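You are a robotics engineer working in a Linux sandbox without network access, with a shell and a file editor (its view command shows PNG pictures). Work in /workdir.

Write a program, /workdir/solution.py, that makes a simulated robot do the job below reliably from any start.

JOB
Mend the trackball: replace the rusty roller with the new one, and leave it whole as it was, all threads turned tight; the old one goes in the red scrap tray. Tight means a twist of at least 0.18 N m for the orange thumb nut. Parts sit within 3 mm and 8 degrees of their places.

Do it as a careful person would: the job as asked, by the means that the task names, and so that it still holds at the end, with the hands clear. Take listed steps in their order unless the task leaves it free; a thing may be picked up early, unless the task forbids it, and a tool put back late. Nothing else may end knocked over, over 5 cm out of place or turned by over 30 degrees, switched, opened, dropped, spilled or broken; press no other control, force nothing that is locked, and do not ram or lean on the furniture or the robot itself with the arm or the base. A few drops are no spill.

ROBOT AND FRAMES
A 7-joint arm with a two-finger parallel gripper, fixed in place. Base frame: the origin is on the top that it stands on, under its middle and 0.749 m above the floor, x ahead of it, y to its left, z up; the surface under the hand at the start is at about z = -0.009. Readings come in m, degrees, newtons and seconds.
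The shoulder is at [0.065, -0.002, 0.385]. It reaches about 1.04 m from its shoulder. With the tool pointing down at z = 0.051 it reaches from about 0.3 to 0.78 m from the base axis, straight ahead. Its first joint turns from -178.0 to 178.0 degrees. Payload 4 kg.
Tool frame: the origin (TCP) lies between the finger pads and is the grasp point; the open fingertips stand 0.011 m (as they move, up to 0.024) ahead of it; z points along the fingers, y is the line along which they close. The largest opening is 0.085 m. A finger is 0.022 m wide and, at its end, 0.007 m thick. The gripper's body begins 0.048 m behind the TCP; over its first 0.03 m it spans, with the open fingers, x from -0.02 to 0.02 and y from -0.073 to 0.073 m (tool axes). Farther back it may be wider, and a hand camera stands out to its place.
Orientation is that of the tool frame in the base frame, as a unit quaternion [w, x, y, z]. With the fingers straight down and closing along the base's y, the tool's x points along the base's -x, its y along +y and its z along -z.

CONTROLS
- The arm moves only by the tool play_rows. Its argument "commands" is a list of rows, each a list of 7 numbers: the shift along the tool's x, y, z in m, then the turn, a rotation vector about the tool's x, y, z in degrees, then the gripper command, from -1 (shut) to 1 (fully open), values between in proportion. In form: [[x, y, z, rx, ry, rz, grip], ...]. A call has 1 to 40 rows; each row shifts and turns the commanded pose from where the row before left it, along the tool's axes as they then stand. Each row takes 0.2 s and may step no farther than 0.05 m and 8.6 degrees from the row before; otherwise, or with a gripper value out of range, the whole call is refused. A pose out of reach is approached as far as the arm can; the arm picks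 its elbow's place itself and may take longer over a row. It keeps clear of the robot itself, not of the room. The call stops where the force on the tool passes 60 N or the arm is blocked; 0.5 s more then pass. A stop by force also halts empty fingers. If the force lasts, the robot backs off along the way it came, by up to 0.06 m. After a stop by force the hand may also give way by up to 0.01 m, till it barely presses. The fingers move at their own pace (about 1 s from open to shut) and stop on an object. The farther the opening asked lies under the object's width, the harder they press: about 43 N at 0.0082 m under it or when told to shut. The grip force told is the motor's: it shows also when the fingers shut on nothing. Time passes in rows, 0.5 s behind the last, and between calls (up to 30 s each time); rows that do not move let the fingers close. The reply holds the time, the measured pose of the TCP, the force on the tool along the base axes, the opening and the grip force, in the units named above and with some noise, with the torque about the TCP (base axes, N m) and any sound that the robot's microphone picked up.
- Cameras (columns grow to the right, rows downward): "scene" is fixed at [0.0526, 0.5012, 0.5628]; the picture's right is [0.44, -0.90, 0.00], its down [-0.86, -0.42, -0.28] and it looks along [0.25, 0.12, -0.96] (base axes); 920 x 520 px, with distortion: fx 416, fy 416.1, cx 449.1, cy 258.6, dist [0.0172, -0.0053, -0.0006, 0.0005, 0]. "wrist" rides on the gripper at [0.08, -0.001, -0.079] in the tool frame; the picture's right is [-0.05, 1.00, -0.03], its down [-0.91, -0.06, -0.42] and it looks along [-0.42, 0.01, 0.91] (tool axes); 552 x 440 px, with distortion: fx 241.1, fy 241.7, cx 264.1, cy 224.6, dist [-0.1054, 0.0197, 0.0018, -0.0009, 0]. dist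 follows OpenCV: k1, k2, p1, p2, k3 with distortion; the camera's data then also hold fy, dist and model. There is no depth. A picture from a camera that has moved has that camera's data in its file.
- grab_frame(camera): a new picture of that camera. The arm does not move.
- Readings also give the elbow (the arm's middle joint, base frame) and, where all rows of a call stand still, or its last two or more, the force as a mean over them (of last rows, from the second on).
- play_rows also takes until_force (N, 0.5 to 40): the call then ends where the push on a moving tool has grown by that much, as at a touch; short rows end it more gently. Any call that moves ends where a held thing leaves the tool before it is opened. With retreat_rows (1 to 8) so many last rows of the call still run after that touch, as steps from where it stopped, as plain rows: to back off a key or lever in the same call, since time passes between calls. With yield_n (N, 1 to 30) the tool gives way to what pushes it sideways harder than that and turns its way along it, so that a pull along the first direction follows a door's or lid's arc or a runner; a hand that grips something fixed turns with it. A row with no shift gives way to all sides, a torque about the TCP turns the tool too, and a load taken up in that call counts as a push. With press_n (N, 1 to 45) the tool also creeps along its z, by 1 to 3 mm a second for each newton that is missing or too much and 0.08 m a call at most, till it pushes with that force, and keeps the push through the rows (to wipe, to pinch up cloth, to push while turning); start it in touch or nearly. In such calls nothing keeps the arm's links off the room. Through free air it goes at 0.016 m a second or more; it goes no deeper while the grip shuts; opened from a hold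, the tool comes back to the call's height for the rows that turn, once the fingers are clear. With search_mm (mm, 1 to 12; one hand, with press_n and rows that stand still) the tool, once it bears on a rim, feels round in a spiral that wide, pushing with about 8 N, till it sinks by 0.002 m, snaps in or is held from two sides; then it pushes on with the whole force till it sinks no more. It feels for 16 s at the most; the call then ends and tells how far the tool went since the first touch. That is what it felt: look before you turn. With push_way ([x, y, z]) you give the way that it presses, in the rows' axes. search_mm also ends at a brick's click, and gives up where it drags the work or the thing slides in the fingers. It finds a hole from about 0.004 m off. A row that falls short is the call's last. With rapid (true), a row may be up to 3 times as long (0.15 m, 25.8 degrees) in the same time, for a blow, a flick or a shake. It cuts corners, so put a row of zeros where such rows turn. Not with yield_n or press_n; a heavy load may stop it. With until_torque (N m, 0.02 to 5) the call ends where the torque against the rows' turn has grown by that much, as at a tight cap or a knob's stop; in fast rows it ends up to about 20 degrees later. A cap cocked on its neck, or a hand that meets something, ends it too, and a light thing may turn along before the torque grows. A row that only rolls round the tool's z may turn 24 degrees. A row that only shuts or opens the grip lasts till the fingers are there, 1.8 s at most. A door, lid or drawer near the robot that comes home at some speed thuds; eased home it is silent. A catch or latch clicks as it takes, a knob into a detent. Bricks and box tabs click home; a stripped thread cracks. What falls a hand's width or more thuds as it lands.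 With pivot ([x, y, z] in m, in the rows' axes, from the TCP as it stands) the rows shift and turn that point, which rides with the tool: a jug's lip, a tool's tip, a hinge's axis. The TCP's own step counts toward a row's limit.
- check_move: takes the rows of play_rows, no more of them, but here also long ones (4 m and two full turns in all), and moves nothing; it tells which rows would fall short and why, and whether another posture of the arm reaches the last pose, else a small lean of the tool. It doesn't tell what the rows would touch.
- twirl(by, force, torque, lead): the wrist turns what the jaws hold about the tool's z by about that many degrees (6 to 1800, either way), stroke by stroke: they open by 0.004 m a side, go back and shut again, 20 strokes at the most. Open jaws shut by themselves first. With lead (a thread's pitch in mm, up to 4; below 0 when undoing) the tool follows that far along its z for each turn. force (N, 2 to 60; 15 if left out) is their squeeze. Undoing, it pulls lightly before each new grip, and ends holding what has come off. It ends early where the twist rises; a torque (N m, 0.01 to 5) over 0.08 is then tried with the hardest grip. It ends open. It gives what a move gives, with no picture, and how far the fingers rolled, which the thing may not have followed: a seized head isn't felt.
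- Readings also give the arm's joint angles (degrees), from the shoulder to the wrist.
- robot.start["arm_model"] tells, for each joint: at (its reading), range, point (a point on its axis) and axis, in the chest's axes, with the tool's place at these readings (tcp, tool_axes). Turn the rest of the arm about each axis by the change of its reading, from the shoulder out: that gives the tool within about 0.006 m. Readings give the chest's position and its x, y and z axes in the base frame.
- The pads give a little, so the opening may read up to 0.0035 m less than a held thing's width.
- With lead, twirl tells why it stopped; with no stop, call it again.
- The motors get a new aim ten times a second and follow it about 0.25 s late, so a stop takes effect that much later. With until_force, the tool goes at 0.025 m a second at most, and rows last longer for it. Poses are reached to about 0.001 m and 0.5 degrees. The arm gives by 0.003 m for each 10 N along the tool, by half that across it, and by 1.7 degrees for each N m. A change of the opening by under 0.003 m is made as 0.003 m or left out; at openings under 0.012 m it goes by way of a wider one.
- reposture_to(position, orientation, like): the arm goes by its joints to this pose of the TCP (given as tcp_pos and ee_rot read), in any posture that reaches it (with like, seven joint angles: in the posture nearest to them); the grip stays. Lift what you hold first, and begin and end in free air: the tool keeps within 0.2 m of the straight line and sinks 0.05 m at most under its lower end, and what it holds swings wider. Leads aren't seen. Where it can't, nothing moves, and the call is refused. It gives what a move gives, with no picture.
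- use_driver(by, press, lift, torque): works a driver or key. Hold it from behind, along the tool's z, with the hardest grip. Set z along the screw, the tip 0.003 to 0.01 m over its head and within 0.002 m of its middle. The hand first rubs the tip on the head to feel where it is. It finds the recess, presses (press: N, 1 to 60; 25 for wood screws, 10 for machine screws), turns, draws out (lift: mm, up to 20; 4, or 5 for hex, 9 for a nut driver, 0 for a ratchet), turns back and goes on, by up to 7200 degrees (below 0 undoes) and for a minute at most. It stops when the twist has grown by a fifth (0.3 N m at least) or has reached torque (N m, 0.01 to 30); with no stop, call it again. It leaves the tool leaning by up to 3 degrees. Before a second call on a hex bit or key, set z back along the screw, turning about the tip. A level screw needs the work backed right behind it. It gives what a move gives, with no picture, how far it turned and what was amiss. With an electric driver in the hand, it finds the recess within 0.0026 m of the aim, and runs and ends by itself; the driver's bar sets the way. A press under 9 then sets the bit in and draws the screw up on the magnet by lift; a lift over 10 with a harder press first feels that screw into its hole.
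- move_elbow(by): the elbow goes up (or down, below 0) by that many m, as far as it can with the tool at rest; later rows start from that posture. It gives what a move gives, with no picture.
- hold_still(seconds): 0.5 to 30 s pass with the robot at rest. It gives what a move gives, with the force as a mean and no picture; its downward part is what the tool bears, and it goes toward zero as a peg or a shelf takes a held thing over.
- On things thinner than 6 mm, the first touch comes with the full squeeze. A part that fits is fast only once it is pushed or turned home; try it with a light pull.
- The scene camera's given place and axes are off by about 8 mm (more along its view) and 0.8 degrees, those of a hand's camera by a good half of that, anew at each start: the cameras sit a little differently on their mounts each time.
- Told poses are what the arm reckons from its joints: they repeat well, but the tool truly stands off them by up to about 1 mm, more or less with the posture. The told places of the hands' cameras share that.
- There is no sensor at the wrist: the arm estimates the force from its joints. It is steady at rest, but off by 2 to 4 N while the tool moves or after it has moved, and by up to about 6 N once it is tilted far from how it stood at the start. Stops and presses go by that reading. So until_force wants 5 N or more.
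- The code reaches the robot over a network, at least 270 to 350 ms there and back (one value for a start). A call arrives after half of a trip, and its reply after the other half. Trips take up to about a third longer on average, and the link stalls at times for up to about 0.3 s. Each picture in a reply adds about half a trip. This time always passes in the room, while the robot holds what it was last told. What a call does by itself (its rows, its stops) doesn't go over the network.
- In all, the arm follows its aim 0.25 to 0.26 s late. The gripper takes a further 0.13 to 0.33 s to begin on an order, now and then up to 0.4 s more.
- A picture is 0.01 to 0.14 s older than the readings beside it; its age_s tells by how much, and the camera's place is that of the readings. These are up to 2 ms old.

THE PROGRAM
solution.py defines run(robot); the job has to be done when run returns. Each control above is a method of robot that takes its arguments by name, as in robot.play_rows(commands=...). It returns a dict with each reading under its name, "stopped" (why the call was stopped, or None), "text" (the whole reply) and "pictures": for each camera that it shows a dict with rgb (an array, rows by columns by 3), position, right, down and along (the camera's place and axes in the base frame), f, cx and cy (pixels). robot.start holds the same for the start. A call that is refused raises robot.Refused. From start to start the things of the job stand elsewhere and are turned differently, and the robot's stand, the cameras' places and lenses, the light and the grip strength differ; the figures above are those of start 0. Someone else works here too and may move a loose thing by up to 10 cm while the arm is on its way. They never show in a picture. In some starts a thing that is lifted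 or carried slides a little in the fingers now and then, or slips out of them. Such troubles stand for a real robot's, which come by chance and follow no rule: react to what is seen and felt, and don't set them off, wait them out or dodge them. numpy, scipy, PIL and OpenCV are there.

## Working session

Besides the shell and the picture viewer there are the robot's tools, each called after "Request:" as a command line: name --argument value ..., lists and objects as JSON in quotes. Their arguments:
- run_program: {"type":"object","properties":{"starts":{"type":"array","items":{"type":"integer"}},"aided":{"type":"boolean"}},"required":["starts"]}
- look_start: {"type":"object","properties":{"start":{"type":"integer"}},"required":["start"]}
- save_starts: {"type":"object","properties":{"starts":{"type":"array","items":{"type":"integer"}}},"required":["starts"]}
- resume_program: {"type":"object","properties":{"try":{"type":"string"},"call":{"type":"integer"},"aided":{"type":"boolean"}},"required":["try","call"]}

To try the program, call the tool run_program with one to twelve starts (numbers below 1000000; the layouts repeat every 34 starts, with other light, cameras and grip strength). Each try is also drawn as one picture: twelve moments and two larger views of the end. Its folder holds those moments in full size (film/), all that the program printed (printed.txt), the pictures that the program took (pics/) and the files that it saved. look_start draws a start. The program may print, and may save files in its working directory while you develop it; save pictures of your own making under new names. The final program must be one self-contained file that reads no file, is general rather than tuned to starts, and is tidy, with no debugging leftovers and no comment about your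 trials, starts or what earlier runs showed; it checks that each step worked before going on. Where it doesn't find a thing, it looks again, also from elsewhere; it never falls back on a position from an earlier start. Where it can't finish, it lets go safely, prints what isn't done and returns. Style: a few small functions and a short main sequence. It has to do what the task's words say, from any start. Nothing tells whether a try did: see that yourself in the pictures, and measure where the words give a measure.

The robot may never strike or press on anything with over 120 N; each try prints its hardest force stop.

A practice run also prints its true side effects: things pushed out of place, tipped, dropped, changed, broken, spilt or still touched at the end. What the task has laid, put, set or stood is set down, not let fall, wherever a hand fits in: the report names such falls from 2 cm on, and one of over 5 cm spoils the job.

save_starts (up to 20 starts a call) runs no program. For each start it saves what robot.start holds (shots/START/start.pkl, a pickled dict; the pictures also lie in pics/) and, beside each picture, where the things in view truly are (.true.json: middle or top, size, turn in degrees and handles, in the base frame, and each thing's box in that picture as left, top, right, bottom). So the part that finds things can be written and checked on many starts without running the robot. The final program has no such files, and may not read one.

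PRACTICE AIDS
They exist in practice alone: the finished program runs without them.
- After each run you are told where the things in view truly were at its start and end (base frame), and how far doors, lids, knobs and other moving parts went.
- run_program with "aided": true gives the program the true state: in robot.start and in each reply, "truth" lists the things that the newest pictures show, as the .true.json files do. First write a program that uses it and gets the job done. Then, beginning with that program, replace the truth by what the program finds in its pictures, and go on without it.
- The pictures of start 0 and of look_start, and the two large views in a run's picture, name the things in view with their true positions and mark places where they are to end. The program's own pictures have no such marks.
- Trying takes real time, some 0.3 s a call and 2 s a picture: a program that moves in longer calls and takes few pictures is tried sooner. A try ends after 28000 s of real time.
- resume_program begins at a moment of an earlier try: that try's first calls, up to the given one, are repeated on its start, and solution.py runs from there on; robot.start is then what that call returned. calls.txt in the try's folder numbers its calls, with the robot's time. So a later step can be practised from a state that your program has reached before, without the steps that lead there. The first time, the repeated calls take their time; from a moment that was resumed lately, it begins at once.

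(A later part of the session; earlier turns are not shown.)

```bash
cd /workdir && ls src dev | head -100 && wc -l src/* && cat src/6_job.py
```

```text
dev:
D.npy
L.py
audit.py
build.sh
cal16.pkl
dl.sh
drops.py
drops2.py
drops3.py
ds.sh
e_survey.py
end049.png
endw049.png
ev.sh
fault_list.py
faults.py
final_030.py
final_044.py
final_049.py
g1.py
g2.py
lg.sh
lib0.py
m.png
m2.png
m3081.png
mk_roll.py
mont.py
nips.py
nutlog.py
ov.py
ov_scene_0.png
ov_scene_12.png
ov_scene_24.png
ov_wrist_0.png
ov_wrist_17.png
pairs.pkl
pairs.py
peek.py
replay.py
roll.pkl
rollers.pkl
seek.pkl
slides.py
src_020
src_021
src_028
src_030
src_036
src_037
src_039
src_044
src_048
stage1.pkl
sub.py
t_a.py
t_b.py
t_blind.py
t_c.py
t_cal.py
t_col.py
t_d.py
t_dim.py
t_e.py
t_elb.py
t_f.py
t_flip.py
t_free.py
t_g.py
t_h.py
t_hole.py
t_i.py
t_insp.py
t_j.py
t_k.py
t_l.py
t_leaf.py
t_m.py
t_n.py
t_new.py
t_nut.py
t_o.py
t_ori.py
t_p.py
t_plate.py
t_q.py
t_r.py
t_rep.py
t_rusty.py
t_s.py
t_scene.py
t_seek.py
t_spot.py
t_sr.py
t_tight.py
t_tight2.py
t_u.py
t_v.py
t_w.py
   99 src/1_geometry.py
   80 src/2_parts.py
  358 src/3_vision.py
  231 src/4_hand.py
  425 src/5_bench.py
  423 src/6_job.py
 1616 total

# ---------------------------------------------------------------- the steps of the job

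STROKE = 120        # a stroke on a nut turns the wrist this far to either side
THREAD = 5.5        # how far a nut runs down its stud
PUSH = 14           # the arm is sprung down by this much, so that the trackball doesn't turn along
TIGHT = 0.22        # N m
RIPPLE = 0.18       # N m: how far a single reading of the twist may be off

# Risk, width, slack and grips: as usual, snugly on the barrel, on the wheel's faces, on its rim.
ROLLER_HOLDS = [
    (0, 15.8, 13, grips_at((0, 0, 0), 7, ANY_SIDE_UP)),
    *[(5 + abs(x), 15.8, 5, grips_at((x, 0, 0), 6, ANY_SIDE_UP)) for x in (-18, -12, -6, 0, 5, 9)],
    *[(14 + abs(x) + depth, 2.5, 9, grips_at((x, -27, 0), depth, [spin(90)]))
      for x in range(-12, 13, 6) for depth in (-4, 1)],
    (20, 25.4, 9, grips_at((26.3, 0, 0), 7, ANY_SIDE_UP)),
]


def survey(bench):
    """Measure the trackball, the table's height and the hand's camera. Gives the high pictures."""
    hand, base = bench.hand, bench.base
    side = np.copysign(90, hand.roll)

    def look(roll, offset, height=None):
        hand.opening = WIDE
        hand.travel(over(base.pose, roll, offset), height)
        return hand.look()

    bench.seek(base, CLOSED, [hand.overview()])
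    views = [look(side, (-40, 0, 0), SURVEY_HEIGHT)]
    bench.seek(base, CLOSED, views)
    views += [look(side, (-40, 60, 0)), look(side, (-10, -60, 0)),
              look(0, (-40, 0, 0)), look(-side, (0, 0, 0))]
    lid, height = posed(COVER, frame((0, 0, -4))), NUT_SEATS[0][2, 3]
    pose, scale, error = calibrate(views, lid, raised(base.pose, height), 1, np.eye(4))

    bare_spot = apply(pose, (48 * scale, 38 * scale, 0))
    touch = at_fingertips(upright(bare_spot, bearing(hand.pose[:, 0])), 0)
    hand.set_fingers(0)
    hand.travel(touch)
    hand.go(line(hand.pose, raised(touch, 18)))
    if not hand.feel(raised(touch, -18), 8, 1.5):
        raise Trouble("the cover was not felt")
    pose[2, 3] = hand.pose[2, 3] - fingertip(0)
    hand.rise()
    views.append(look(-side, (-40, 0, 0), SURVEY_HEIGHT))

    pose, scale, error = calibrate(views, lid, pose, scale, error)
    DBG('survey', pose[:3, 3].round(1), round(scale, 3), error[:3, 3].round(1), turn_of(error).round(2), [round(view.support(scaled(lid, scale), pose), 2) for view in views])
    if min(view.support(scaled(lid, scale), pose) for view in views) < 0.4:
        raise Trouble("the pictures of the trackball don't agree")
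    base.pose, base.shape = raised(pose, -height * scale), scaled(CLOSED[:-1], scale)
    bench.table, bench.scale = base.pose[2, 3], scale
    hand.camera_error, hand.cruise = error, bench.table + 150
    return views[0], views[-1]


def unscrew(bench, nut):
    hand = bench.hand
    hand.regrip(-STROKE, nut.opening)
    hand.spring(-PUSH)
    hand.follow(hand.rolling(60 - STROKE, 6))
    hand.follow(hand.rolling(STROKE))
    hand.spring(PUSH)
    for stroke in range(1, 20):
        hand.regrip(-STROKE, nut.opening)
        hand.follow(hand.rolling(STROKE))
        if stroke >= 8:
            start = hand.pose
            if hand.tug(3.2) and not hand.feel(raised(start, 16), 10, 3):
                bench.grasp = frame((0, 0, -THREAD)) @ bench.grasp
                return
            hand.spring(-3.2)
    raise Trouble("a thumb nut does not come off")


def unplug(bench, sensor):
    hand = bench.hand
    for pull in (10, 15, 20):
        if hand.tug(pull):
            return
        hand.go(line(hand.pose, raised(hand.pose, -pull), 3))
    raise Trouble(f"the {sensor.name} does not come out")


def across(part, axis):
    """The part with grips from all round that close along one of its axes."""
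    low, high = corners_of(part.shape).min(0), corners_of(part.shape).max(0)
    points = np.outer([high[2] - 6, 0.5 * high[2], 0.38 * high[2]][:3 if axis == 1 else 1], UP)
    points[:, axis] = (low + high)[axis] / 2
    turn = turn_between((0, 1, 0), np.eye(3)[axis])
    grips = [frame(point, turn) @ frame(turn=(0, pitch, 0)) @ frame((0, 0, 3)) @ way
             for point in points for pitch in range(0, 360, 10) for way in EITHER_WAY]
    return replace(part, width=(high - low)[axis], slack=8, grips=grips)


def holds(bench, part):
    """Copies of a part with other grips, for when it lies awkwardly."""
    if part.kind != "roller":
        return [across(part, axis) for axis in range(3)]
    return [replace(part, risk=risk, width=width * bench.scale, slack=slack,
                    grips=[bench.sized(grip) for grip in grips])
            for risk, width, slack, grips in ROLLER_HOLDS]


def set_right(bench, part):
    """Take a part that lies awkwardly and set it down properly, or so that this can come next."""
    part.seated, part.astray = False, True
    spot, ways = bench.spot_of(part), holds(bench, part)
    goals = [spot @ yaw @ rest for rest in part.rests for yaw in ANY_YAW[::2]]
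    round_from_above = part.period == 0 and part.pose[2, 2] < -0.8
    starts = [part.pose @ yaw for yaw in (ANY_YAW if round_from_above else STILL)]

    def bothers(poses):
        return np.hstack([bench.bothers(way, sum(map(way.tools, poses), [])).reshape(len(poses), -1)
                          for way in ways])

    taking, putting = bothers(starts), bothers(goals)
    proper = np.array([goal[2, 2] > 0.8 for goal in goals])
    later = np.where(proper, 0, 50 + (putting + putting[proper].min(0)).min(1).clip(max=300))
    total = 1.2 * taking.min(0) + putting + later[:, None]
    goal, grip = np.unravel_index(total.argmin(), total.shape)
    start = starts[taking[:, grip].argmin()]
    way, tool = [(way, tool) for way in ways for tool in way.tools(start)][grip]
    DBG('set_right', way.risk, total.min().round(), later[goal].round(), goals[goal][2, :3].round(1))
    part.pose = way.pose = start
    bench.take(way, bench.handiest(way, [tool]))
    bench.set_down(goals[goal] @ inv(bench.grasp))
    part.pose, part.astray, part.askew = way.pose, False, part.kind != "roller"


def lift_out(bench, part):
    """Get a part into the fingers, from its seat or from wherever it lies."""
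    hand = bench.hand
    bench.reach_for(part)
    for _ in range(6):
        if part.toppled or part.kind == "roller" and part.askew:
            set_right(bench, part)
            bench.reach_for(part)
    off_seat = norm((bench.base.pose @ part.seat - part.pose)[:3, 3])
    part.seated = off_seat < 4 and not part.toppled
    tool = bench.grip_for(part)
    if part.seated and part.kind == "nut":
        tool = raised(tool, THREAD)     # the fingers have to pass over the cover's ring
    bench.take(part, tool)
    if part.seated and part.loosen:
        part.loosen(bench, part)
    part.seated, unladen = False, hand.force[2]
    hand.go(line(hand.pose, raised(hand.pose, 15), 4))
    if hand.force[2] < unladen - 7.5:
        hand.go(line(hand.pose, raised(hand.pose, -15), 4))
        bench.release()
        part.astray = True
        raise Trouble(f"something heavy came up with the {part.name}")


def take_off(bench, part):
    lift_out(bench, part)
    bench.park()


def look_inside(bench):
    """Tell the open base's front from its back."""
    base, before = bench.base, bench.base.pose
    base.shape, base.period = scaled(BASE, bench.scale), 360
    bench.find(base, lambda: over(base.pose, 0, (-40, 0, 0)))
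    if base.pose[:3, 0] @ before[:3, 0] < 0:
        for part in bench.parts:
            part.seat = spin(180) @ part.seat


def rusty_seat(bench):
    """Which of the two seats holds the rusty roller."""
    base = bench.base
    barrels = [apply(seat, box(range(-10, 11), range(-4, 5), [6])) for seat in ROLLER_SEATS]
    for roll in (0, 90, -90):
        view = bench.find(base, lambda: over(base.pose, roll, (-40, 0, 0)))
        rgb, _ = view.sample(view.project(apply(base.pose, np.multiply(barrels, bench.scale))))
        rust = tone(rgb, "rust").mean(1)
        DBG('rust', rust.round(2))
        if abs(rust[0] - rust[1]) > 0.2:
            return rust.argmax()
    raise Trouble("neither roller looks rusty")


def scrap(bench, roller):
    tray = bench.scrap_tray

    def goals():
        places = [frame((x, y, 4 + 12.7 * bench.scale)) for x, y in product((-20, 0, 20), repeat=2)]
        return [tray.pose @ place @ yaw @ side
                for place, yaw, side in product(places, ANY_YAW[::2], ANY_SIDE_UP)]

    lift_out(bench, roller)
    bench.find(tray, lambda: bench.tool_for(goals()))
    bench.set_down(bench.tool_for(goals()))
    bench.find(tray, lambda: bench.hand.pose)
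    if apart(roller.pose, tray.pose) > 45:
        raise Trouble("the rusty roller missed the scrap tray")


def bring(bench, part, turns=STILL):
    """Bring a part over its seat. Gives the tool pose that seats it, and a picture of the seat."""
    def tool():
        return bench.tool_for([bench.base.pose @ part.seat @ turn for turn in turns])

    went_in_badly = part.seated
    lift_out(bench, part)
    if went_in_badly or part.askew:     # begin afresh from the table
        bench.park()
        lift_out(bench, part)
    overhang = bench.grasp[1, 3]
    view = bench.find(bench.base, lambda: tool() @ frame((-0.5 * abs(overhang), 1.5 * overhang, 0)))
    return bench.carry(tool()), view


def check_seat(bench, part, forces=()):
    """Feel with shut fingers that a part is down in its seat; with forces, press till it snaps."""
    hand = bench.hand
    part.pose, part.seated = bench.base.pose @ part.seat, True
    top = part.pose @ bench.sized(upright(part.top, 0))
    home = bench.handiest(part, [at_fingertips(top @ turn, 0) for turn in ANY_YAW[::6]])
    hand.rise()
    hand.set_fingers(0)
    hand.travel(home)
    hand.settle(raised(home, 16), 1.5)
    hand.feel(raised(home, -6), 8)
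    DBG('touch', part.name, (hand.pose - home)[:3, 3].round(1))
    for force in forces:
        if "snap" not in hand.heard:
            hand.stand(8, press_n=force, yield_n=2)
            DBG('press', force, (hand.pose - home)[:3, 3].round(1))
    if forces and "snap" not in hand.heard:
        hand.spring(-2.5)
    if abs(hand.pose[2, 3] - home[2, 3]) > 1.8:
        raise Trouble(f"the {part.name} is not down in its seat")
    hand.rise()


def put_in(bench, part, depth, turns=STILL):
    tool, _ = bring(bench, part, turns)
    nudges = (0, 0), (1.6, 0), (-1.6, 0), (0, 1.4), (0, -1.4), (3.2, 0), (-3.2, 0)
    for nudge in nudges:
        nudged = shifted(tool, (tool @ bench.grasp)[:3, :2] @ nudge)
        if bench.lower(nudged, depth, within=0.5) < 2.7:
            bench.release()
            return check_seat(bench, part)
    raise Trouble(f"the {part.name} does not go into its place")


def enter(bench, tool, force, rim):
    """Lower the held part onto its peg or into its socket, and feel round if it stops rim high."""
    hand = bench.hand
    if bench.lower(tool, 16, force, 0.3) > rim:
        hand.stand(5, press_n=force, search_mm=3)
        DBG('searched', (hand.pose - tool)[:3, 3].round(1))
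    if hand.pose[2, 3] - tool[2, 3] > rim or apart(hand.pose, tool) > 6:
        raise Trouble(f"the {bench.held.name} does not go into its place")


def plug_in(bench, sensor):
    tool, _ = bring(bench, sensor)
    bench.hand.heard = ""
    enter(bench, tool, 9, 4.5)
    bench.release()
    check_seat(bench, sensor, (20, 35, 45))


def tighten(hand, nut, height, run_on):
    """Turn a nut on, slowly at the end, and let go. Gives the twist that it withstood."""
    hand.spring(height - hand.pose[2, 3])
    hand.go(hand.rolling(STROKE))
    idle, twists = hand.twist, []
    hand.set_fingers(0)
    if hand.width < nut.width - 4:
        hand.set_fingers(nut.opening)
        nut.astray = True
        raise Trouble("a thumb nut has come off its stud")
    hand.spring(-PUSH)
    spare = 0.28 - max(hand.twist - idle, 0)
    if run_on and spare > 0.1 and hand.follow(hand.rolling(20 - STROKE, 12), until_torque=spare):
        hand.spring(-PUSH)
    while len(twists) < 6 and np.sum(np.subtract(twists, idle) > 0.45) < 2:
        hand.follow(hand.rolling(hand.roll - 4))
        twists.append(hand.twist)
    DBG('push', hand.force, round(hand.pose[2, 3] - height, 1), round(hand.roll), idle, round(spare, 2))
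    hand.spring(PUSH)
    hand.set_fingers(nut.opening)
    twists = np.subtract(twists, hand.twist)
    DBG('nip', round(max(twists[-4:].mean(), np.sort(twists)[-2] - RIPPLE), 2), np.round(twists, 2), hand.twist)
    return max(twists[-4:].mean(), np.sort(twists)[-2] - RIPPLE)


def screw_on(bench, nut):
    hand = bench.hand
    tool, view = bring(bench, nut, ANY_YAW)
    seat = bench.base.pose @ nut.seat
    stud = fit([view], scaled(STUD_END, bench.scale), seat, (1, 1, 0, 0, 0, 0), (3, 2))
    DBG('stud', Thing('stud', scaled(STUD_END, bench.scale), 0), view, stud, (stud - seat)[:2, 3].round(1))
    enter(bench, shifted(tool, (stud - seat)[:3, 3] + THREAD * UP), 12, 3)
    nut.seated, nut.pose = True, seat
    hand.follow(hand.rolling(-STROKE, 12))
    hand.set_fingers(nut.opening)
    bench.held = None
    height = bench.grip_for(nut)[2, 3] + THREAD
    was_tight = False
    for _ in range(30):
        tight = tighten(hand, nut, height, run_on=not was_tight) > TIGHT
        if tight and was_tight:
            bench.find(bench.base, lambda: over(bench.base.pose))
            return check_seat(bench, nut)
        was_tight = tight
    raise Trouble("a thumb nut does not get tight")


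def free_hand(bench):
    """Get the hand empty and clear of the work."""
    hand, part = bench.hand, bench.held
    if part and (part.seated or hand.width < min(3, part.width / 2)):
        if not part.seated:
            part.pose, part.astray = hand.pose @ bench.grasp, True
        bench.held = None
        hand.set_fingers(part.opening)
    hand.rise()
    if bench.held:
        bench.park()
        hand.rise()


def let_go(bench):
    """Set down what the hand holds, right below it if nothing better works, and get clear."""
    hand = bench.hand
    with suppress(Trouble):
        free_hand(bench)
    with suppress(Trouble):
        if bench.held:
            hand.feel(hand.above(hand.pose, bench.table + 10))
            bench.release()
        hand.rise()


def attempt(step, bench, *arguments):
    """Do a step, starting it afresh if it goes wrong."""
    for count in range(1, 10):
        try:
            DBG('STEP', step.__name__, *[a.name for a in arguments if isinstance(a, Thing)])
            free_hand(bench)
            return step(bench, *arguments)
        except Trouble as trouble:
            print(f"{step.__name__}, try {count}: {trouble}")
            DBG('TROUBLE', trouble)
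    raise Trouble(f"{step.__name__} keeps failing")


# ---------------------------------------------------------------- the job

THUMB_NUT = Thing("thumb nut", NUT, 0, NUT_RESTS, 24.6,
                  grips_at((0, 0, 7.7), 4.7, ANY_YAW[:12]), (0, 0, 15.4), unscrew,
                  glimpses=[(KNURL, 0.15), (COLLAR, 0.4)])
THE_COVER = Thing("cover", COVER, 180, STILL, 8,
                  grips_at((0, 54.2, 12), 5, EITHER_WAY), (48, 38, 4))
THE_BALL = Thing("ball", BALL, 0, BALL_RESTS, 57.2,
                 grips_at((0, 0, 0), 8, ANY_YAW[:12]), (0, 0, 28.6))
A_SENSOR = Thing("sensor", SENSOR, 360, SENSOR_RESTS, 18,
                 grips_at((0, 0, 26), 7, STILL), (0, 0, 33.1), unplug)
A_ROLLER = Thing("new roller", GLEAM + ROLLER, 360, ROLLER_RESTS, 15.8,
                 grips_at((0, 0, 0), 7, ANY_SIDE_UP), (0, 0, 7.9),
                 glimpses=[(GLEAM + ROLLER, 0), (GLEAM, 0.25)])
THE_RUSTY = replace(A_ROLLER, name="rusty roller", shape=RUST + ROLLER, glimpses=[(RUST, 0.2)])


def open_up(bench):
    views = attempt(survey, bench)
    attempt(Bench.seek, bench, bench.scrap_tray, SCRAP_TRAY, views)
    attempt(Bench.seek, bench, bench.spares_tray, SPARES_TRAY, views)
    nuts = [bench.add_part(THUMB_NUT, seat) for seat in NUT_SEATS]
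    cover = bench.add_part(THE_COVER, COVER_SEAT)
    bench.plan_spots([cover] + nuts, views)
    for part in nuts + [cover]:
        attempt(take_off, bench, part)
    attempt(look_inside, bench)
    for seat in SENSOR_SEATS:
        bench.add_part(A_SENSOR, seat)
    attempt(take_off, bench, bench.add_part(THE_BALL, BALL_SEAT))


def swap_roller(bench):
    worn = attempt(rusty_seat, bench)
    sensor = bench.all("sensor")[worn]
    rusty = bench.add_part(THE_RUSTY, ROLLER_SEATS[worn])
    for seat in ROLLER_SEATS[1 - worn], IDLER_SEAT:
        bench.add_part(A_ROLLER, seat)
    new = bench.add_part(A_ROLLER)
    new.seat, new.pose = rusty.seat, raised(bench.spares_tray.pose, 20 * bench.scale)
    attempt(Bench.reach_for, bench, new)    # once seen, it can't be mistaken for the old one
    attempt(Bench.spot_of, bench, sensor)
    attempt(take_off, bench, sensor)
    attempt(scrap, bench, rusty)
    attempt(put_in, bench, new, 18, ANY_SIDE_UP)
    attempt(plug_in, bench, sensor)


def close_up(bench):
    attempt(put_in, bench, *bench.all("ball"), 14, ANY_YAW)
    attempt(put_in, bench, *bench.all("cover"), 26)
    bench.base.shape, bench.base.period = scaled(CLOSED[:-1], bench.scale), 180
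    for nut in bench.all("nut"):
        attempt(screw_on, bench, nut)


def run(robot):
    bench = Bench(Hand(robot))
    to_do = {"open the trackball": open_up,
             "swap the roller": swap_roller,
             "close the trackball": close_up}
    try:
        for name, stage in list(to_do.items()):
            stage(bench)
            del to_do[name]
    except Trouble as trouble:
        let_go(bench)
        print(f"Stopped, as {trouble}. Not done: {', '.join(to_do)}.")
```

```bash
cd /workdir && cat src/5_bench.py src/4_hand.py
```

```text
# ---------------------------------------------------------------- finding, taking and putting

STILL = [frame()]
EITHER_WAY = [spin(0), spin(180)]
ANY_YAW = [spin(yaw) for yaw in range(0, 360, 15)]
ANY_SIDE_UP = [frame(turn=(angle, 0, 0)) for angle in range(-30, 31, 10)]
MARGINS = (0, 3, 7)


@dataclass(eq=False)
class Thing:
    name: str
    shape: list
    period: int                 # the turn after which it looks the same
    rests: list = None          # the ways it can lie
    width: float = 0            # between the fingers
    grips: list = None          # poses of the fingertips, in its own frame
    top: tuple = None           # where to feel how high it stands
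    loosen: callable = None     # what frees it from its seat
    glimpses: list = ()         # (what shows of it on any ground, how much that is doubted)
    slack: float = 13           # how much wider the fingers open to pass over it
    risk: float = 0             # how much these grips are shunned
    pose: np.ndarray = None     # where it was last seen or put
    seat: np.ndarray = None     # its place, in the frame of the trackball's base
    spot: np.ndarray = None     # where it waits on the table
    seated: bool = False
    astray: bool = False        # it has fallen, or wasn't where it was expected
    askew: bool = False         # it may lie awkwardly, and so sit awkwardly in the fingers

    @property
    def opening(self):
        return self.width + self.slack

    @property
    def kind(self):
        return self.name.split()[-1]

    @property
    def looks(self):
        return self.glimpses or [(self.shape, 0)]

    @property
    def toppled(self):
        return self.pose[2, 2] < 0.8

    def hull(self, pose, margin=1.0):
        corners = corners_of(self.shape)
        return apply(pose, (corners - corners.mean(0)) * margin + corners.mean(0))

    def tools(self, pose):
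        return [at_fingertips(pose @ grip, self.width) for grip in self.grips]

    def tips(self, tool):
        return apply(tool, box([0], (-self.opening / 2, self.opening / 2), [fingertip(self.width)]))

    def guesses(self, pose):
        return all_yaws(pose, self.period if abs(pose[2, 2]) > 0.9 else 360)


def grips_at(point, depth, turns):
    """Grips that close along y on a point of a part, for each of its like turns."""
    pitches = -62, -52, -42, *range(-24, 25, 4), 42, 52, 62
    return [turn @ upright(point, yaw) @ frame(turn=(0, pitch, 0)) @ frame((0, 0, depth))
            for turn in turns for yaw in (0, 180) for pitch in pitches]


def at_fingertips(grip, width):
    return grip @ frame((0, 0, -fingertip(width)))


class Bench:
    """What is known of the things on the table, and the ways to find and move them."""

    def __init__(self, hand):
        self.hand = hand
        self.table, self.scale = -5.0, 1.0
        self.base = Thing("trackball", CLOSED, 180)
        self.scrap_tray = Thing("scrap tray", SCRAP_TRAY, 90)
        self.spares_tray = Thing("spares tray", SPARES_TRAY, 180)
        self.leaflet = []
        self.snags = []     # where the fingertips were to go in grips that failed
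        self.parts = []
        self.held = self.grasp = self.chart = None

    def sized(self, pose):
        return shifted(pose, pose[:3, 3] * (self.scale - 1))

    def below(self, pose, height=0):
        return frame((*pose[:2, 3], self.table + height))

    def add_part(self, model, seat=None):
        part = replace(model, shape=scaled(model.shape, self.scale), width=model.width * self.scale,
                       glimpses=[(scaled(bit, self.scale), doubt) for bit, doubt in model.glimpses],
                       rests=[self.sized(rest) for rest in model.rests],
                       grips=[self.sized(grip) for grip in model.grips])
        if seat is not None:
            part.seat, part.seated = self.sized(seat), True
            part.pose = self.base.pose @ part.seat
        self.parts.append(part)
        return part

    def note(self, thing, pose):
        for part in self.parts:
            if part.seated and thing is self.base:
                part.pose = pose @ part.seat
                if apart(pose, thing.pose) > 20:
                    part.spot = None
        thing.pose, thing.astray = pose, False

    # Finding

    def all(self, *kinds):
        return [part for part in self.parts if part.kind in kinds]

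    def twins(self, thing):
        """The parts that could be taken for a thing."""
        reddish = thing.kind == "nut" or "rusty" in thing.name
        alike = self.all("nut", "ball") if reddish else self.all(thing.kind)
        return [part for part in alike if part is not thing]

    def look_for(self, thing):
        """A picture in which a thing's twins, and what the hand holds, are hidden."""
        hidden = [twin.hull(twin.pose, 1.2) for twin in self.twins(thing)]
        if self.held:
            hidden.append(self.held.hull(self.hand.pose @ self.grasp))
        return self.hand.look().hide(hidden)

    def wide_views(self, thing, near):
        """Pictures from high up, first over near and then from either side of it."""
        reach = np.clip(apart(near, frame(SHOULDER)), 400, 560)
        for turn, roll in ((0, 90), (0, -90), (0, 0), (25, 90), (-25, -90)):
            place = frame(SHOULDER, (0, 0, azimuth(near) + turn)) @ frame((reach, 0, 0))
            self.hand.travel(over(place, roll, (-40, 0, 0)), SURVEY_HEIGHT)
            yield self.look_for(thing)

    def seek(self, thing, shape, views):
        """Find a large thing and its size roughly, anywhere in reach."""
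        anywhere, best = thing.guesses(self.below(frame(SHOULDER))), 0
        for view in chain(views, self.wide_views(thing, self.hand.pose)):
            contrast, guess = search(view, shape, anywhere, 900)[0]
            if contrast > 0.3 and view.shows(apply(guess, corners_of(shape))).mean() > 0.7:
                for sized in (scaled(shape, size) for size in np.arange(0.88, 1.11, 0.025)):
                    pose = fit([view], sized, guess)
                    if view.support(sized, pose) > best:
                        thing.shape, thing.pose, best = sized, pose, view.support(sized, pose)
                DBG('seek', thing, view, thing.pose, round(float(contrast), 2), round(best, 2), round(corners_of(thing.shape)[:, 0].max() * 2))
            if best > 0.7:
                break
        if best < 0.45:
            raise Trouble(f"the {thing.name} is nowhere to be seen")

    def accept(self, thing, pose, support):
        """Note a thing's measured pose if the pictures bear it out."""
        sure = support > (0.5 if thing in self.parts else 0.4)
        if sure and all(apart(pose, twin.pose) > 12 for twin in self.twins(thing)):
            self.note(thing, pose)
            return True
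        return False

    def spot(self, thing, view, radius=130):
        """Measure a thing in a picture, at or near its last place. True if it is there."""
        guesses = thing.guesses(thing.pose)
        found = [locate(view, thing.shape, guesses, within) for within in (55, radius)]
        pose, support = max(found, key=lambda candidate: candidate[1])
        DBG('spot', thing, view, pose, round(float(support), 2))
        return self.accept(thing, pose, support)

    def candidates(self, part, shape, view, place, radius):
        """(pose, support) for each face and height that a part may lie on."""
        for rest, height in product(part.rests, (0, 14, 28, 46, 62)):
            guess = self.below(place, height) @ spin(bearing(part.pose[:, 0])) @ rest
            yield locate(view, shape, part.guesses(guess), radius, max(5 // len(part.rests), 2))

    def inspect(self, part, place):
        """See from two sides whether a part lies near a place, and how."""
        keep_off = min(self.chart.before_leaflet(place[:3, 3]) - 45, 0) * self.chart.uphill
        views = []
        for roll in (75, -75):
            self.hand.travel(over(shifted(place, keep_off), roll, (-15, 0, 0)))
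            views.append(self.look_for(part))
        for shape, doubt in part.looks:
            candidates = chain(*[self.candidates(part, shape, view, place, 70) for view in views])
            found = []
            for (guess, _), tilt in product(candidates, (0, 20)):
                roll = 0 if part.kind == "roller" else tilt
                axes = frame(guess[:3, 3], bearing(guess[:, 0]) * UP)
                pose = fit(views, shape, guess, (4, 4, 8, roll, tilt, 8), axes=axes)
                support = np.mean([view.support(shape, pose) for view in views]) - doubt
                found.append((support - 0.1 * (tilt > 0) - 0.1 * (pose[2, 2] > 0.8), support, pose))
            _, support, pose = max(found, key=lambda candidate: candidate[0])
            DBG('inspect', part, views[1], pose, round(support, 2), 'up', pose[2, :3].round(2))
            if self.accept(part, pose, support):
                if part.kind == "nut":
                    self.find_collar(part, views)
                elif len(shape) < len(part.shape):
                    self.find_wheel(part, shape, views)
                part.askew = True
                return True
        return False

    def find_collar(self, nut, views):
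        """Turn a nut end for end if its steel collar gleams at the other end."""
        def paleness(points):
            return np.array([tone(view.sample(view.project(points)[None])[0][0], "pale")
                             for view in views])

        def gleam(pose):
            collar, knurl = (paleness(apply(pose, post(radius, [z]) * self.scale))
                             for radius, z in ((6.5, 1.2), (10.5, 7)))
            hidden = pose[2, 2] > 0.8
            return 0.3 if hidden else collar.max(1).mean() - np.median(knurl)

        ends = nut.pose, nut.pose @ self.sized(frame((0, 0, 19.2), (180, 0, 0)))
        DBG('collar', [(round(end[2, 2], 1), round(float(gleam(end)), 2)) for end in ends])
        nut.pose = max(ends, key=gleam)

    def find_wheel(self, roller, barrel, views):
        """Turn a roller about its barrel to where its axle and its pale or black wheel show."""
        shape = barrel + scaled(WHEEL_END, self.scale)
        level = frame(roller.pose[:3, 3], bearing(roller.pose[:, 0]) * UP)
        guesses = [level @ spin(yaw) @ frame(turn=(0, -pitch, 0))
                   for yaw in (0, 20, 160, 180, 200, 340) for pitch in (7, 25, 40, 55, -25, -50)]
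        poses = [fit(views, shape, guess, (2, 2, 4, 5, 5, 5), (4, 2)) for guess in guesses]
        roller.pose = max(poses, key=lambda pose: sum(v.support(shape, pose, 1) for v in views))
        DBG('wheel', roller, views[1], roller.pose, 'pitch', round(np.degrees(np.arcsin(roller.pose[2, 0]))))

    def hunt(self, part):
        """Find a part however it lies: pick likely places from high up and inspect them."""
        if not part.astray and self.inspect(part, part.pose):
            return
        ruled_out = []
        for view in self.wide_views(part, part.pose):
            for radius in (150, 400):
                view.keep(self.chart.workplace).hide(ruled_out)
                found = [(self.chart.allows(pose) * support - doubt, pose)
                         for shape, doubt in part.looks
                         for pose, support in self.candidates(part, shape, view, part.pose, radius)]
                support, pose = max(found, key=lambda candidate: candidate[0])
                DBG('hunt', part, view, pose, round(float(support), 2))
                if support > 0.35:
                    if self.inspect(part, pose):
                        return
                    ruled_out.append(part.hull(pose))
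        raise Trouble(f"the {part.name} is nowhere to be seen")

    def find(self, thing, vantage):
        """Measure a thing from over the tool pose that vantage() gives for where it is."""
        views = self.wide_views(thing, thing.pose)
        for _ in range(6):
            if thing.askew or thing.astray and thing in self.parts:
                return self.hunt(thing)
            if thing.astray and not any(self.spot(thing, view, 300) for view in views):
                break
            before = thing.pose
            self.hand.travel(vantage())
            view = self.look_for(thing)
            thing.astray = not self.spot(thing, view)
            if not thing.astray and apart(thing.pose, before) < 15:
                return view
        raise Trouble(f"the {thing.name} is nowhere to be seen")

    # Planning

    def plan_spots(self, parts, views):
        """Choose places on the table for these parts to wait at."""
        footprint = apply(self.base.pose, corners_of(BASE) * self.scale * [1, 1, 0])
        chart = self.chart = Chart(views, footprint)
        if len(chart.leaflet):      # it slopes up and away from the work
            self.leaflet = [("grey", chart.leaflet + 70 * UP + depth * (chart.uphill + 2.1 * UP))
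                            for depth in range(0, 101, 25)]
        for part in parts:
            taken = [other.hull(other.spot) for other in self.parts if other.spot is not None]
            part.spot = chart.spot_for(part.shape, taken + [footprint])

    def skyline(self, centre, without):
        """Maps of how high things stand round centre, one for each of the margins."""
        holders = HOLDERS if without.askew and not without.seated else []
        solids = STAND + self.leaflet
        solids += posed(scaled(BASE + POSTS + holders, self.scale), self.base.pose)
        for tray in self.scrap_tray, self.spares_tray:
            solids += posed(rim_of(tray.shape), tray.pose)
        for part in self.parts:
            if part.pose is not without.pose:
                solids += posed(part.shape, part.pose)
        heights = np.full((801, 801), self.table - 3, np.float32)
        for _, corners in upward(solids):
            paint(heights, (corners - centre)[:, :2] + 400, corners[:, 2].max())
        discs = [cv2.getStructuringElement(cv2.MORPH_ELLIPSE, (2 * m + 1,) * 2) for m in MARGINS]
        return [cv2.dilate(heights, disc) for disc in discs]

    def bothers(self, part, tools):
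        """How far tool poses at a part are from being upright, roomy and easy on the arm."""
        centre, snags = tools[0][:3, 3], np.reshape(self.snags, (-1, 1, 3))
        maps, points = self.skyline(centre, part), hand_points(part.opening)

        def bother(tool):
            if not in_reach(tool) or lean_of(tool) > 75:
                return np.inf
            where = apply(tool, points)
            column, row = np.clip((where - centre)[:, :2] + 400.5, 0, 800).astype(int).T
            gaps = off_plate(where)
            hits = [(heights[row, column] > where[:, 2]).sum() + 100 * (gaps < margin + 5).sum()
                    for heights, margin in zip(maps, MARGINS)]
            cramp = np.dot(np.power(hits, 0.2), (60, 20, 4)) + min(hits[0], 100) / 2
            strain = 6 * max(swing_of(tool) - 22, 0) + 60 * ramp(pitch_of(tool), 25, 40)
            strain += max(lean_of(tool) - 52, 0)
            tried = 35 * ramp(norm(snags - part.tips(tool), axis=2), 7, 2).sum()
            return cramp + strain + tried + part.risk + lean_of(tool) + (roll_of(tool) / 90) ** 2

        return np.array([bother(tool) for tool in tools])

    def handiest(self, part, tools):
        bothers = self.bothers(part, tools)
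        if np.isinf(bothers.min()):
            raise Trouble(f"the {part.name} is out of reach")
        DBG('handiest', part.name, round(bothers.min()), 'lean', round(lean_of(tools[bothers.argmin()])), 'roll', round(roll_of(tools[bothers.argmin()])))
        return tools[bothers.argmin()]

    def grip_for(self, part):
        tools = part.tools(part.pose)
        if part.seated or not part.askew:
            tools = [tool for tool in tools if lean_of(tool) < 40]
        return self.handiest(part, tools)

    def tool_for(self, goals):
        """The handiest tool pose that puts the held part at one of the goals."""
        return self.handiest(self.held, [goal @ inv(self.grasp) for goal in goals])

    # Handling

    def reach_for(self, part):
        """Bring the open hand over a part, wherever it now is."""
        self.hand.rise()
        self.hand.set_fingers(max(part.opening, 60))
        self.find(self.base if part.seated else part,
                  lambda: over(part.pose) if part.toppled else self.grip_for(part))
        if part.astray:     # it may lie beside its seat
            self.inspect(part, part.pose)

    def take(self, part, tool):
        """Close the fingers on a part."""
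        hand = self.hand
        hand.opening = part.opening
        hand.travel(backed_out(tool))
        top = apply(inv(tool), part.hull(part.pose))[:, 2].min()
        part.astray = True
        self.snags.extend(part.tips(tool))
        hand.settle(tool @ frame((0, 0, top - fingertip(part.width) - 6)), 0.7)
        hand.feel(tool, 12, 3)
        if hand.pose[2, 3] - tool[2, 3] > 5:
            raise Trouble(f"something is in the way at the {part.name}")
        hand.set_fingers(0)
        for nudge in (2, -4):
            if 2 < hand.width - part.width < 7:     # the fingers have caught its holder
                hand.set_fingers(part.opening)
                hand.follow([hand.pose @ frame((nudge, 0, 0))])
                hand.set_fingers(0)
        if abs(hand.width - part.width) > 2.5 or hand.width < part.width / 3:
            hand.set_fingers(part.opening)
            raise Trouble(f"the fingers missed the {part.name}")
        self.held, self.snags, part.astray = part, [], False
        self.grasp = frame((inv(hand.pose) @ tool)[:3, 3] * [1, 0, 1]) @ inv(tool) @ part.pose

    def check_grasp(self):
        """See whether the part is still in the fingers, and whether it has slid there."""
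        hand, part = self.hand, self.held
        if hand.width < part.width - 4:
            raise Trouble(f"the {part.name} slipped in the fingers")
        view, shape = hand.look(), posed(part.shape, self.grasp)
        play = (2, 0.5, 2, 2, 3, 1) if np.ptp(corners_of(part.shape)) > 100 else (0, 0, 1, 0, 0, 0)
        poses = [fit([view], shape, raised(hand.pose, by), play, (5, 2), hand.pose)
                 for by in range(-9, 7, 3)]
        pose = max(poses, key=lambda pose: view.support(shape, pose))
        DBG('grasp', part, view, pose @ self.grasp, (inv(hand.pose) @ pose)[:3, 3].round(1), turn_of(inv(hand.pose) @ pose).round(1), round(view.support(shape, hand.pose), 2), round(view.support(shape, pose), 2), hand.pose @ self.grasp)
        if view.support(shape, pose) > view.support(shape, hand.pose) + 0.25:
            self.grasp = inv(hand.pose) @ pose @ self.grasp

    def carry(self, tool):
        """Take the held part over a tool pose. Gives that pose, corrected for any sliding."""
        goal = tool @ self.grasp
        self.hand.travel(tool)
        self.check_grasp()
        return goal @ inv(self.grasp)

    def lower(self, tool, depth, force=7, within=0.7):
        """Feel down the last depth to a tool pose. Gives by how much the tool stopped short."""
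        self.hand.settle(raised(tool, depth), within)
        if not self.hand.feel(raised(tool, -12), force):
            raise Trouble(f"the {self.held.name} met nothing to rest on")
        DBG('lower', self.held.name, (self.hand.pose - tool)[:3, 3].round(1))
        return self.hand.pose[2, 3] - tool[2, 3]

    def release(self):
        hand, part, self.held = self.hand, self.held, None
        part.pose = hand.pose @ self.grasp
        hand.set_fingers(max(hand.width + 13, part.opening))
        hand.go(line(hand.pose, hand.pose @ frame((0, 0, -25)), 15))

    def set_down(self, tool):
        part, tool = self.held, self.carry(tool)
        if self.lower(tool, 32, within=2) > 9:
            part.spot = None
            raise Trouble(f"something lies where the {part.name} was to be set down")
        self.hand.spring(-1.5)
        self.release()
        part.pose, part.askew = tool @ self.grasp, False

    def spot_of(self, part):
        """Where a part can wait. The ball waits in the cover's hole, where it can't roll away."""
        if part.kind == "ball":
            cover, = self.all("cover")
            self.find(cover, lambda: over(cover.pose, 0, (-70, 0, 0)))
            return cover.pose
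        if part.spot is None:
            self.plan_spots([part], islice(self.wide_views(part, self.base.pose), 2))
        return part.spot

    def park(self):
        """Set the held part down where it can wait, on the face that it lay on."""
        part = self.held
        spot = self.spot_of(part)
        turns = EITHER_WAY if part.kind == "cover" else ANY_YAW
        rest = max(part.rests, key=lambda rest: rest[2, :3] @ part.pose[2, :3])
        self.set_down(self.tool_for([spot @ turn @ rest for turn in turns]))

# ---------------------------------------------------------------- the hand

SHOULDER = np.array([60.0, 0.0, 385.0])
WRIST = (0, 0, -309.5)
REACH = (260, 718)
WIDE = 85
SURVEY_HEIGHT = 330


def upright(position, yaw):
    """A tool pose with the fingers straight down."""
    return frame(position, (0, 0, yaw)) @ frame(turn=(180, 0, 0))


def azimuth(pose):
    return bearing(pose[:3, 3] - SHOULDER)


def roll_of(tool):
    """The wrist's turn from its middle, where the camera is on the side away from the arm."""
    return wrap(bearing(tool[:3, 0]) - azimuth(tool))


def in_reach(tool):
    wrist = apply(tool, WRIST) - SHOULDER
    return norm(wrist[:2]) > REACH[0] and norm(wrist) < REACH[1]


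def lean_of(tool):
    return norm(turn_between(tool[:3, 2], -UP))


def pitch_of(tool):
    """How far a leaning tool points away from the arm, which bends the wrist over backward."""
    return np.degrees(np.arcsin(tool[:3, 2] @ spin(azimuth(tool))[:3, 0]))


def swing_of(tool):
    """How far a leaning tool takes the arm to the side, where the room has not been seen."""
    return abs(wrap(azimuth(tool @ frame(WRIST)) - azimuth(tool)))


def over(pose, roll=0, offset=(0, 0, 0)):
    """An upright tool pose at a place, with the wrist turned by roll."""
    return upright(pose[:3, 3], azimuth(pose) + roll) @ frame(offset)


def leaning(tool):
    """A pose leant toward or away from the arm by as little as brings it into reach."""
    axis = spin(azimuth(tool))[:3, 1]
    for angle in sorted(range(-45, 46), key=abs):
        pose = turned(tool, angle * axis, tool[:3, 3])
        if in_reach(pose):
            return pose
    raise Trouble("a place is out of reach")


def off_plate(points):
    """How far points are from the robot's plate."""
    return (abs(points - PLATE.mean(0)) - np.ptp(PLATE, axis=0) / 2).max(-1)


def backed_out(tool):
    """A tool pose, drawn back along its axis if it is under the robot's plate."""
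    under = off_plate(tool[:3, 3] + 60 * UP) < 25
    return tool @ frame((0, 0, -120 * under))


def fingertip(width):
    """How far the fingertips stand ahead of the TCP."""
    return np.sqrt(57.15 ** 2 - (width / 2 - 5.4) ** 2) - 33


def fingers(width):
    """Solids that enclose the fingers, in the tool frame."""
    tip, face = fingertip(width), width / 2
    pad = np.r_[box((-12, 12), (face, face + 9), [tip]),
                box((-12, 12), (face, face + 16), [tip - 38])]
    links = np.r_[box((-19, 19), (face + 5, face + 33), [tip - 39]),
                  box((-20, 20), (4, 72), [-55])]
    return [solid * [1, side, 1] for solid in (pad, links) for side in (-1, 1)]


def hand_points(width):
    """Points all through the fingers, the gripper, the wrist and the camera, in the tool frame."""
    solids = fingers(width) + [box((-38, 38), (-50, 50), (-150, -75)),
                               box((-60, 60), (-60, 60), (-380, -150)),
                               box((55, 110), (-28, 28), (-150, -62))]
    u = np.linspace((1, 0), (0, 1), 7)
    return np.vstack([np.kron(np.kron(u, u), u) @ corners for corners in solids])


def line(start, end, step=40, extra=0):
    shift, turn = end[:3, 3] - start[:3, 3], turn_of(end @ inv(start))
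    count = int(max(norm(shift) / step, norm(turn) / 8)) + 1 + extra
    return [shifted(turned(start, turn * share, start[:3, 3]), shift * share)
            for share in np.arange(1, count + 1) / count]


class Hand:
    """The robot's controls, in terms of tool poses."""

    def __init__(self, robot):
        self.robot = robot
        self.opening = WIDE
        self.camera_error = np.eye(4)
        self.cruise = 155
        self.heard = ""
        self.read(robot.start)

    def read(self, reply):
        self.reply = reply
        self.pose = frame(np.multiply(reply["tcp_pos"], 1000))
        self.pose[:3, :3] = Rotation.from_quat(np.roll(reply["ee_rot"], -1)).as_matrix()
        self.width = reply["gripper_width"] * 1000
        self.force = np.array(reply.get("mean force", reply["wrist_force"]))
        self.twist = reply["wrist_torque"][2]
        self.heard += "".join(text for text in reply["text"].splitlines() if "heard" in text)
        last_joint = reply["joint angles"][6]
        self.roll = last_joint + wrap(roll_of(self.pose) - last_joint)

    def rows(self, poses):
        steps = [inv(a) @ b for a, b in zip([self.pose] + poses, poses)]
        grip = 2 * self.opening / WIDE - 1
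        return np.round([[*step[:3, 3] / 1000, *turn_of(step), grip] for step in steps], 6).tolist()

    def play(self, rows, **options):
        """Gives the reason if the robot stopped early."""
        for first in range(0, len(rows), 40):
            try:
                self.read(self.robot.play_rows(commands=rows[first:first + 40], **options))
            except self.robot.Refused as refusal:
                raise Trouble(f"a move was refused ({refusal})") from refusal
            if self.reply["stopped"]:
                break
        return self.reply["stopped"]

    def follow(self, poses, **options):
        return self.play(self.rows(poses), **options)

    def go(self, poses, **options):
        """Go through poses in free air and come to rest."""
        stop = self.follow(poses + poses[-1:], **options)
        if stop:
            raise Trouble(f"a move ended early ({stop})")

    def settle(self, goal, within):
        """Go warily to a pose close to the work, and correct what the arm misses it by."""
        self.go(line(self.pose, goal), until_force=15)
        for _ in range(3):
            if norm((self.pose - goal)[:3, 3]) > 15 or norm(turn_of(inv(self.pose) @ goal)) > 4:
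                raise Trouble("the arm can't get there")
            if apart(self.pose, goal) > within:
                self.go([goal])

    def above(self, tool, height=None):
        return raised(tool, (height or self.cruise) - tool[2, 3])

    def rise(self):
        if self.pose[2, 3] < self.cruise - 3:
            clear = backed_out(self.pose)
            self.go(line(self.pose, clear) + line(clear, self.above(clear)))

    def travel(self, tool, height=None):
        """Go to a pose high over tool, rolling the way round that the wrist allows."""
        clear, goal = backed_out(self.pose), leaning(self.above(tool, height))
        top = max(clear[2, 3], goal[2, 3])
        start, end = leaning(self.above(clear, top)), leaning(self.above(goal, top))
        roll = self.roll - roll_of(goal)
        level = line(start, end @ spin(-roll), extra=int(abs(roll) / 8) + 1)
        level = [pose @ spin(roll * (i + 1) / len(level)) for i, pose in enumerate(level)]
        self.go(line(self.pose, clear) + line(clear, start) + level + line(end, goal))
        self.raise_elbow()

    def raise_elbow(self):
        """Bring the elbow back up if it has wandered to the side, where a wall may stand."""
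        sideways = spin(azimuth(self.pose @ frame(WRIST)))[:3, 1]
        with suppress(self.robot.Refused):
            for _ in range(4):
                if abs((np.multiply(self.reply["elbow"], 1000) - SHOULDER) @ sideways) > 170:
                    self.read(self.robot.move_elbow(by=0.3))

    def feel(self, goal, force=7, step=2):
        """Move slowly toward goal. True if the tool met something on the way."""
        if self.follow(line(self.pose, goal, step), until_force=force):
            return True
        short = self.pose[2, 3] - goal[2, 3]
        if abs(short) > 2:
            self.spring(short)
        return abs(short) > 2

    def stand(self, rows=3, **options):
        return self.follow([self.pose] * rows, **options)

    def set_fingers(self, opening):
        if opening != self.opening:
            self.opening = opening
            self.stand(1)

    def spring(self, by):
        """Shift the arm's aim up or down. If the fingers hold something fixed, the arm flexes."""
        self.follow([raised(self.pose, by)])

    def tug(self, by, **options):
        """Pull up. True if what the fingers hold came along freely."""
        goal = raised(self.pose, by)
        self.follow([goal] * 3, **options)
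        return goal[2, 3] - self.pose[2, 3] < 1.8

    def rolling(self, roll, step=23):
        """The poses on the way to a turn of the wrist."""
        count = int(abs(self.roll - roll) / step) + 1
        return [self.pose @ spin((self.roll - roll) * (i + 1) / count) for i in range(count)]

    def regrip(self, roll, opening):
        """Let go, turn the wrist and grip again."""
        self.opening = opening
        rows = self.rows([self.pose] + self.rolling(roll))
        self.opening = 0
        if self.play(rows + self.rows([self.pose])):
            raise Trouble("the wrist could not turn")

    def look(self):
        picture = self.robot.grab_frame(camera="wrist")["pictures"]["wrist"]
        in_the_way = [apply(self.pose, solid) for solid in fingers(self.width)]
        return View(picture, self.camera_error).hide(in_the_way)

    def overview(self):
        return View(self.robot.grab_frame(camera="scene")["pictures"]["scene"])
```

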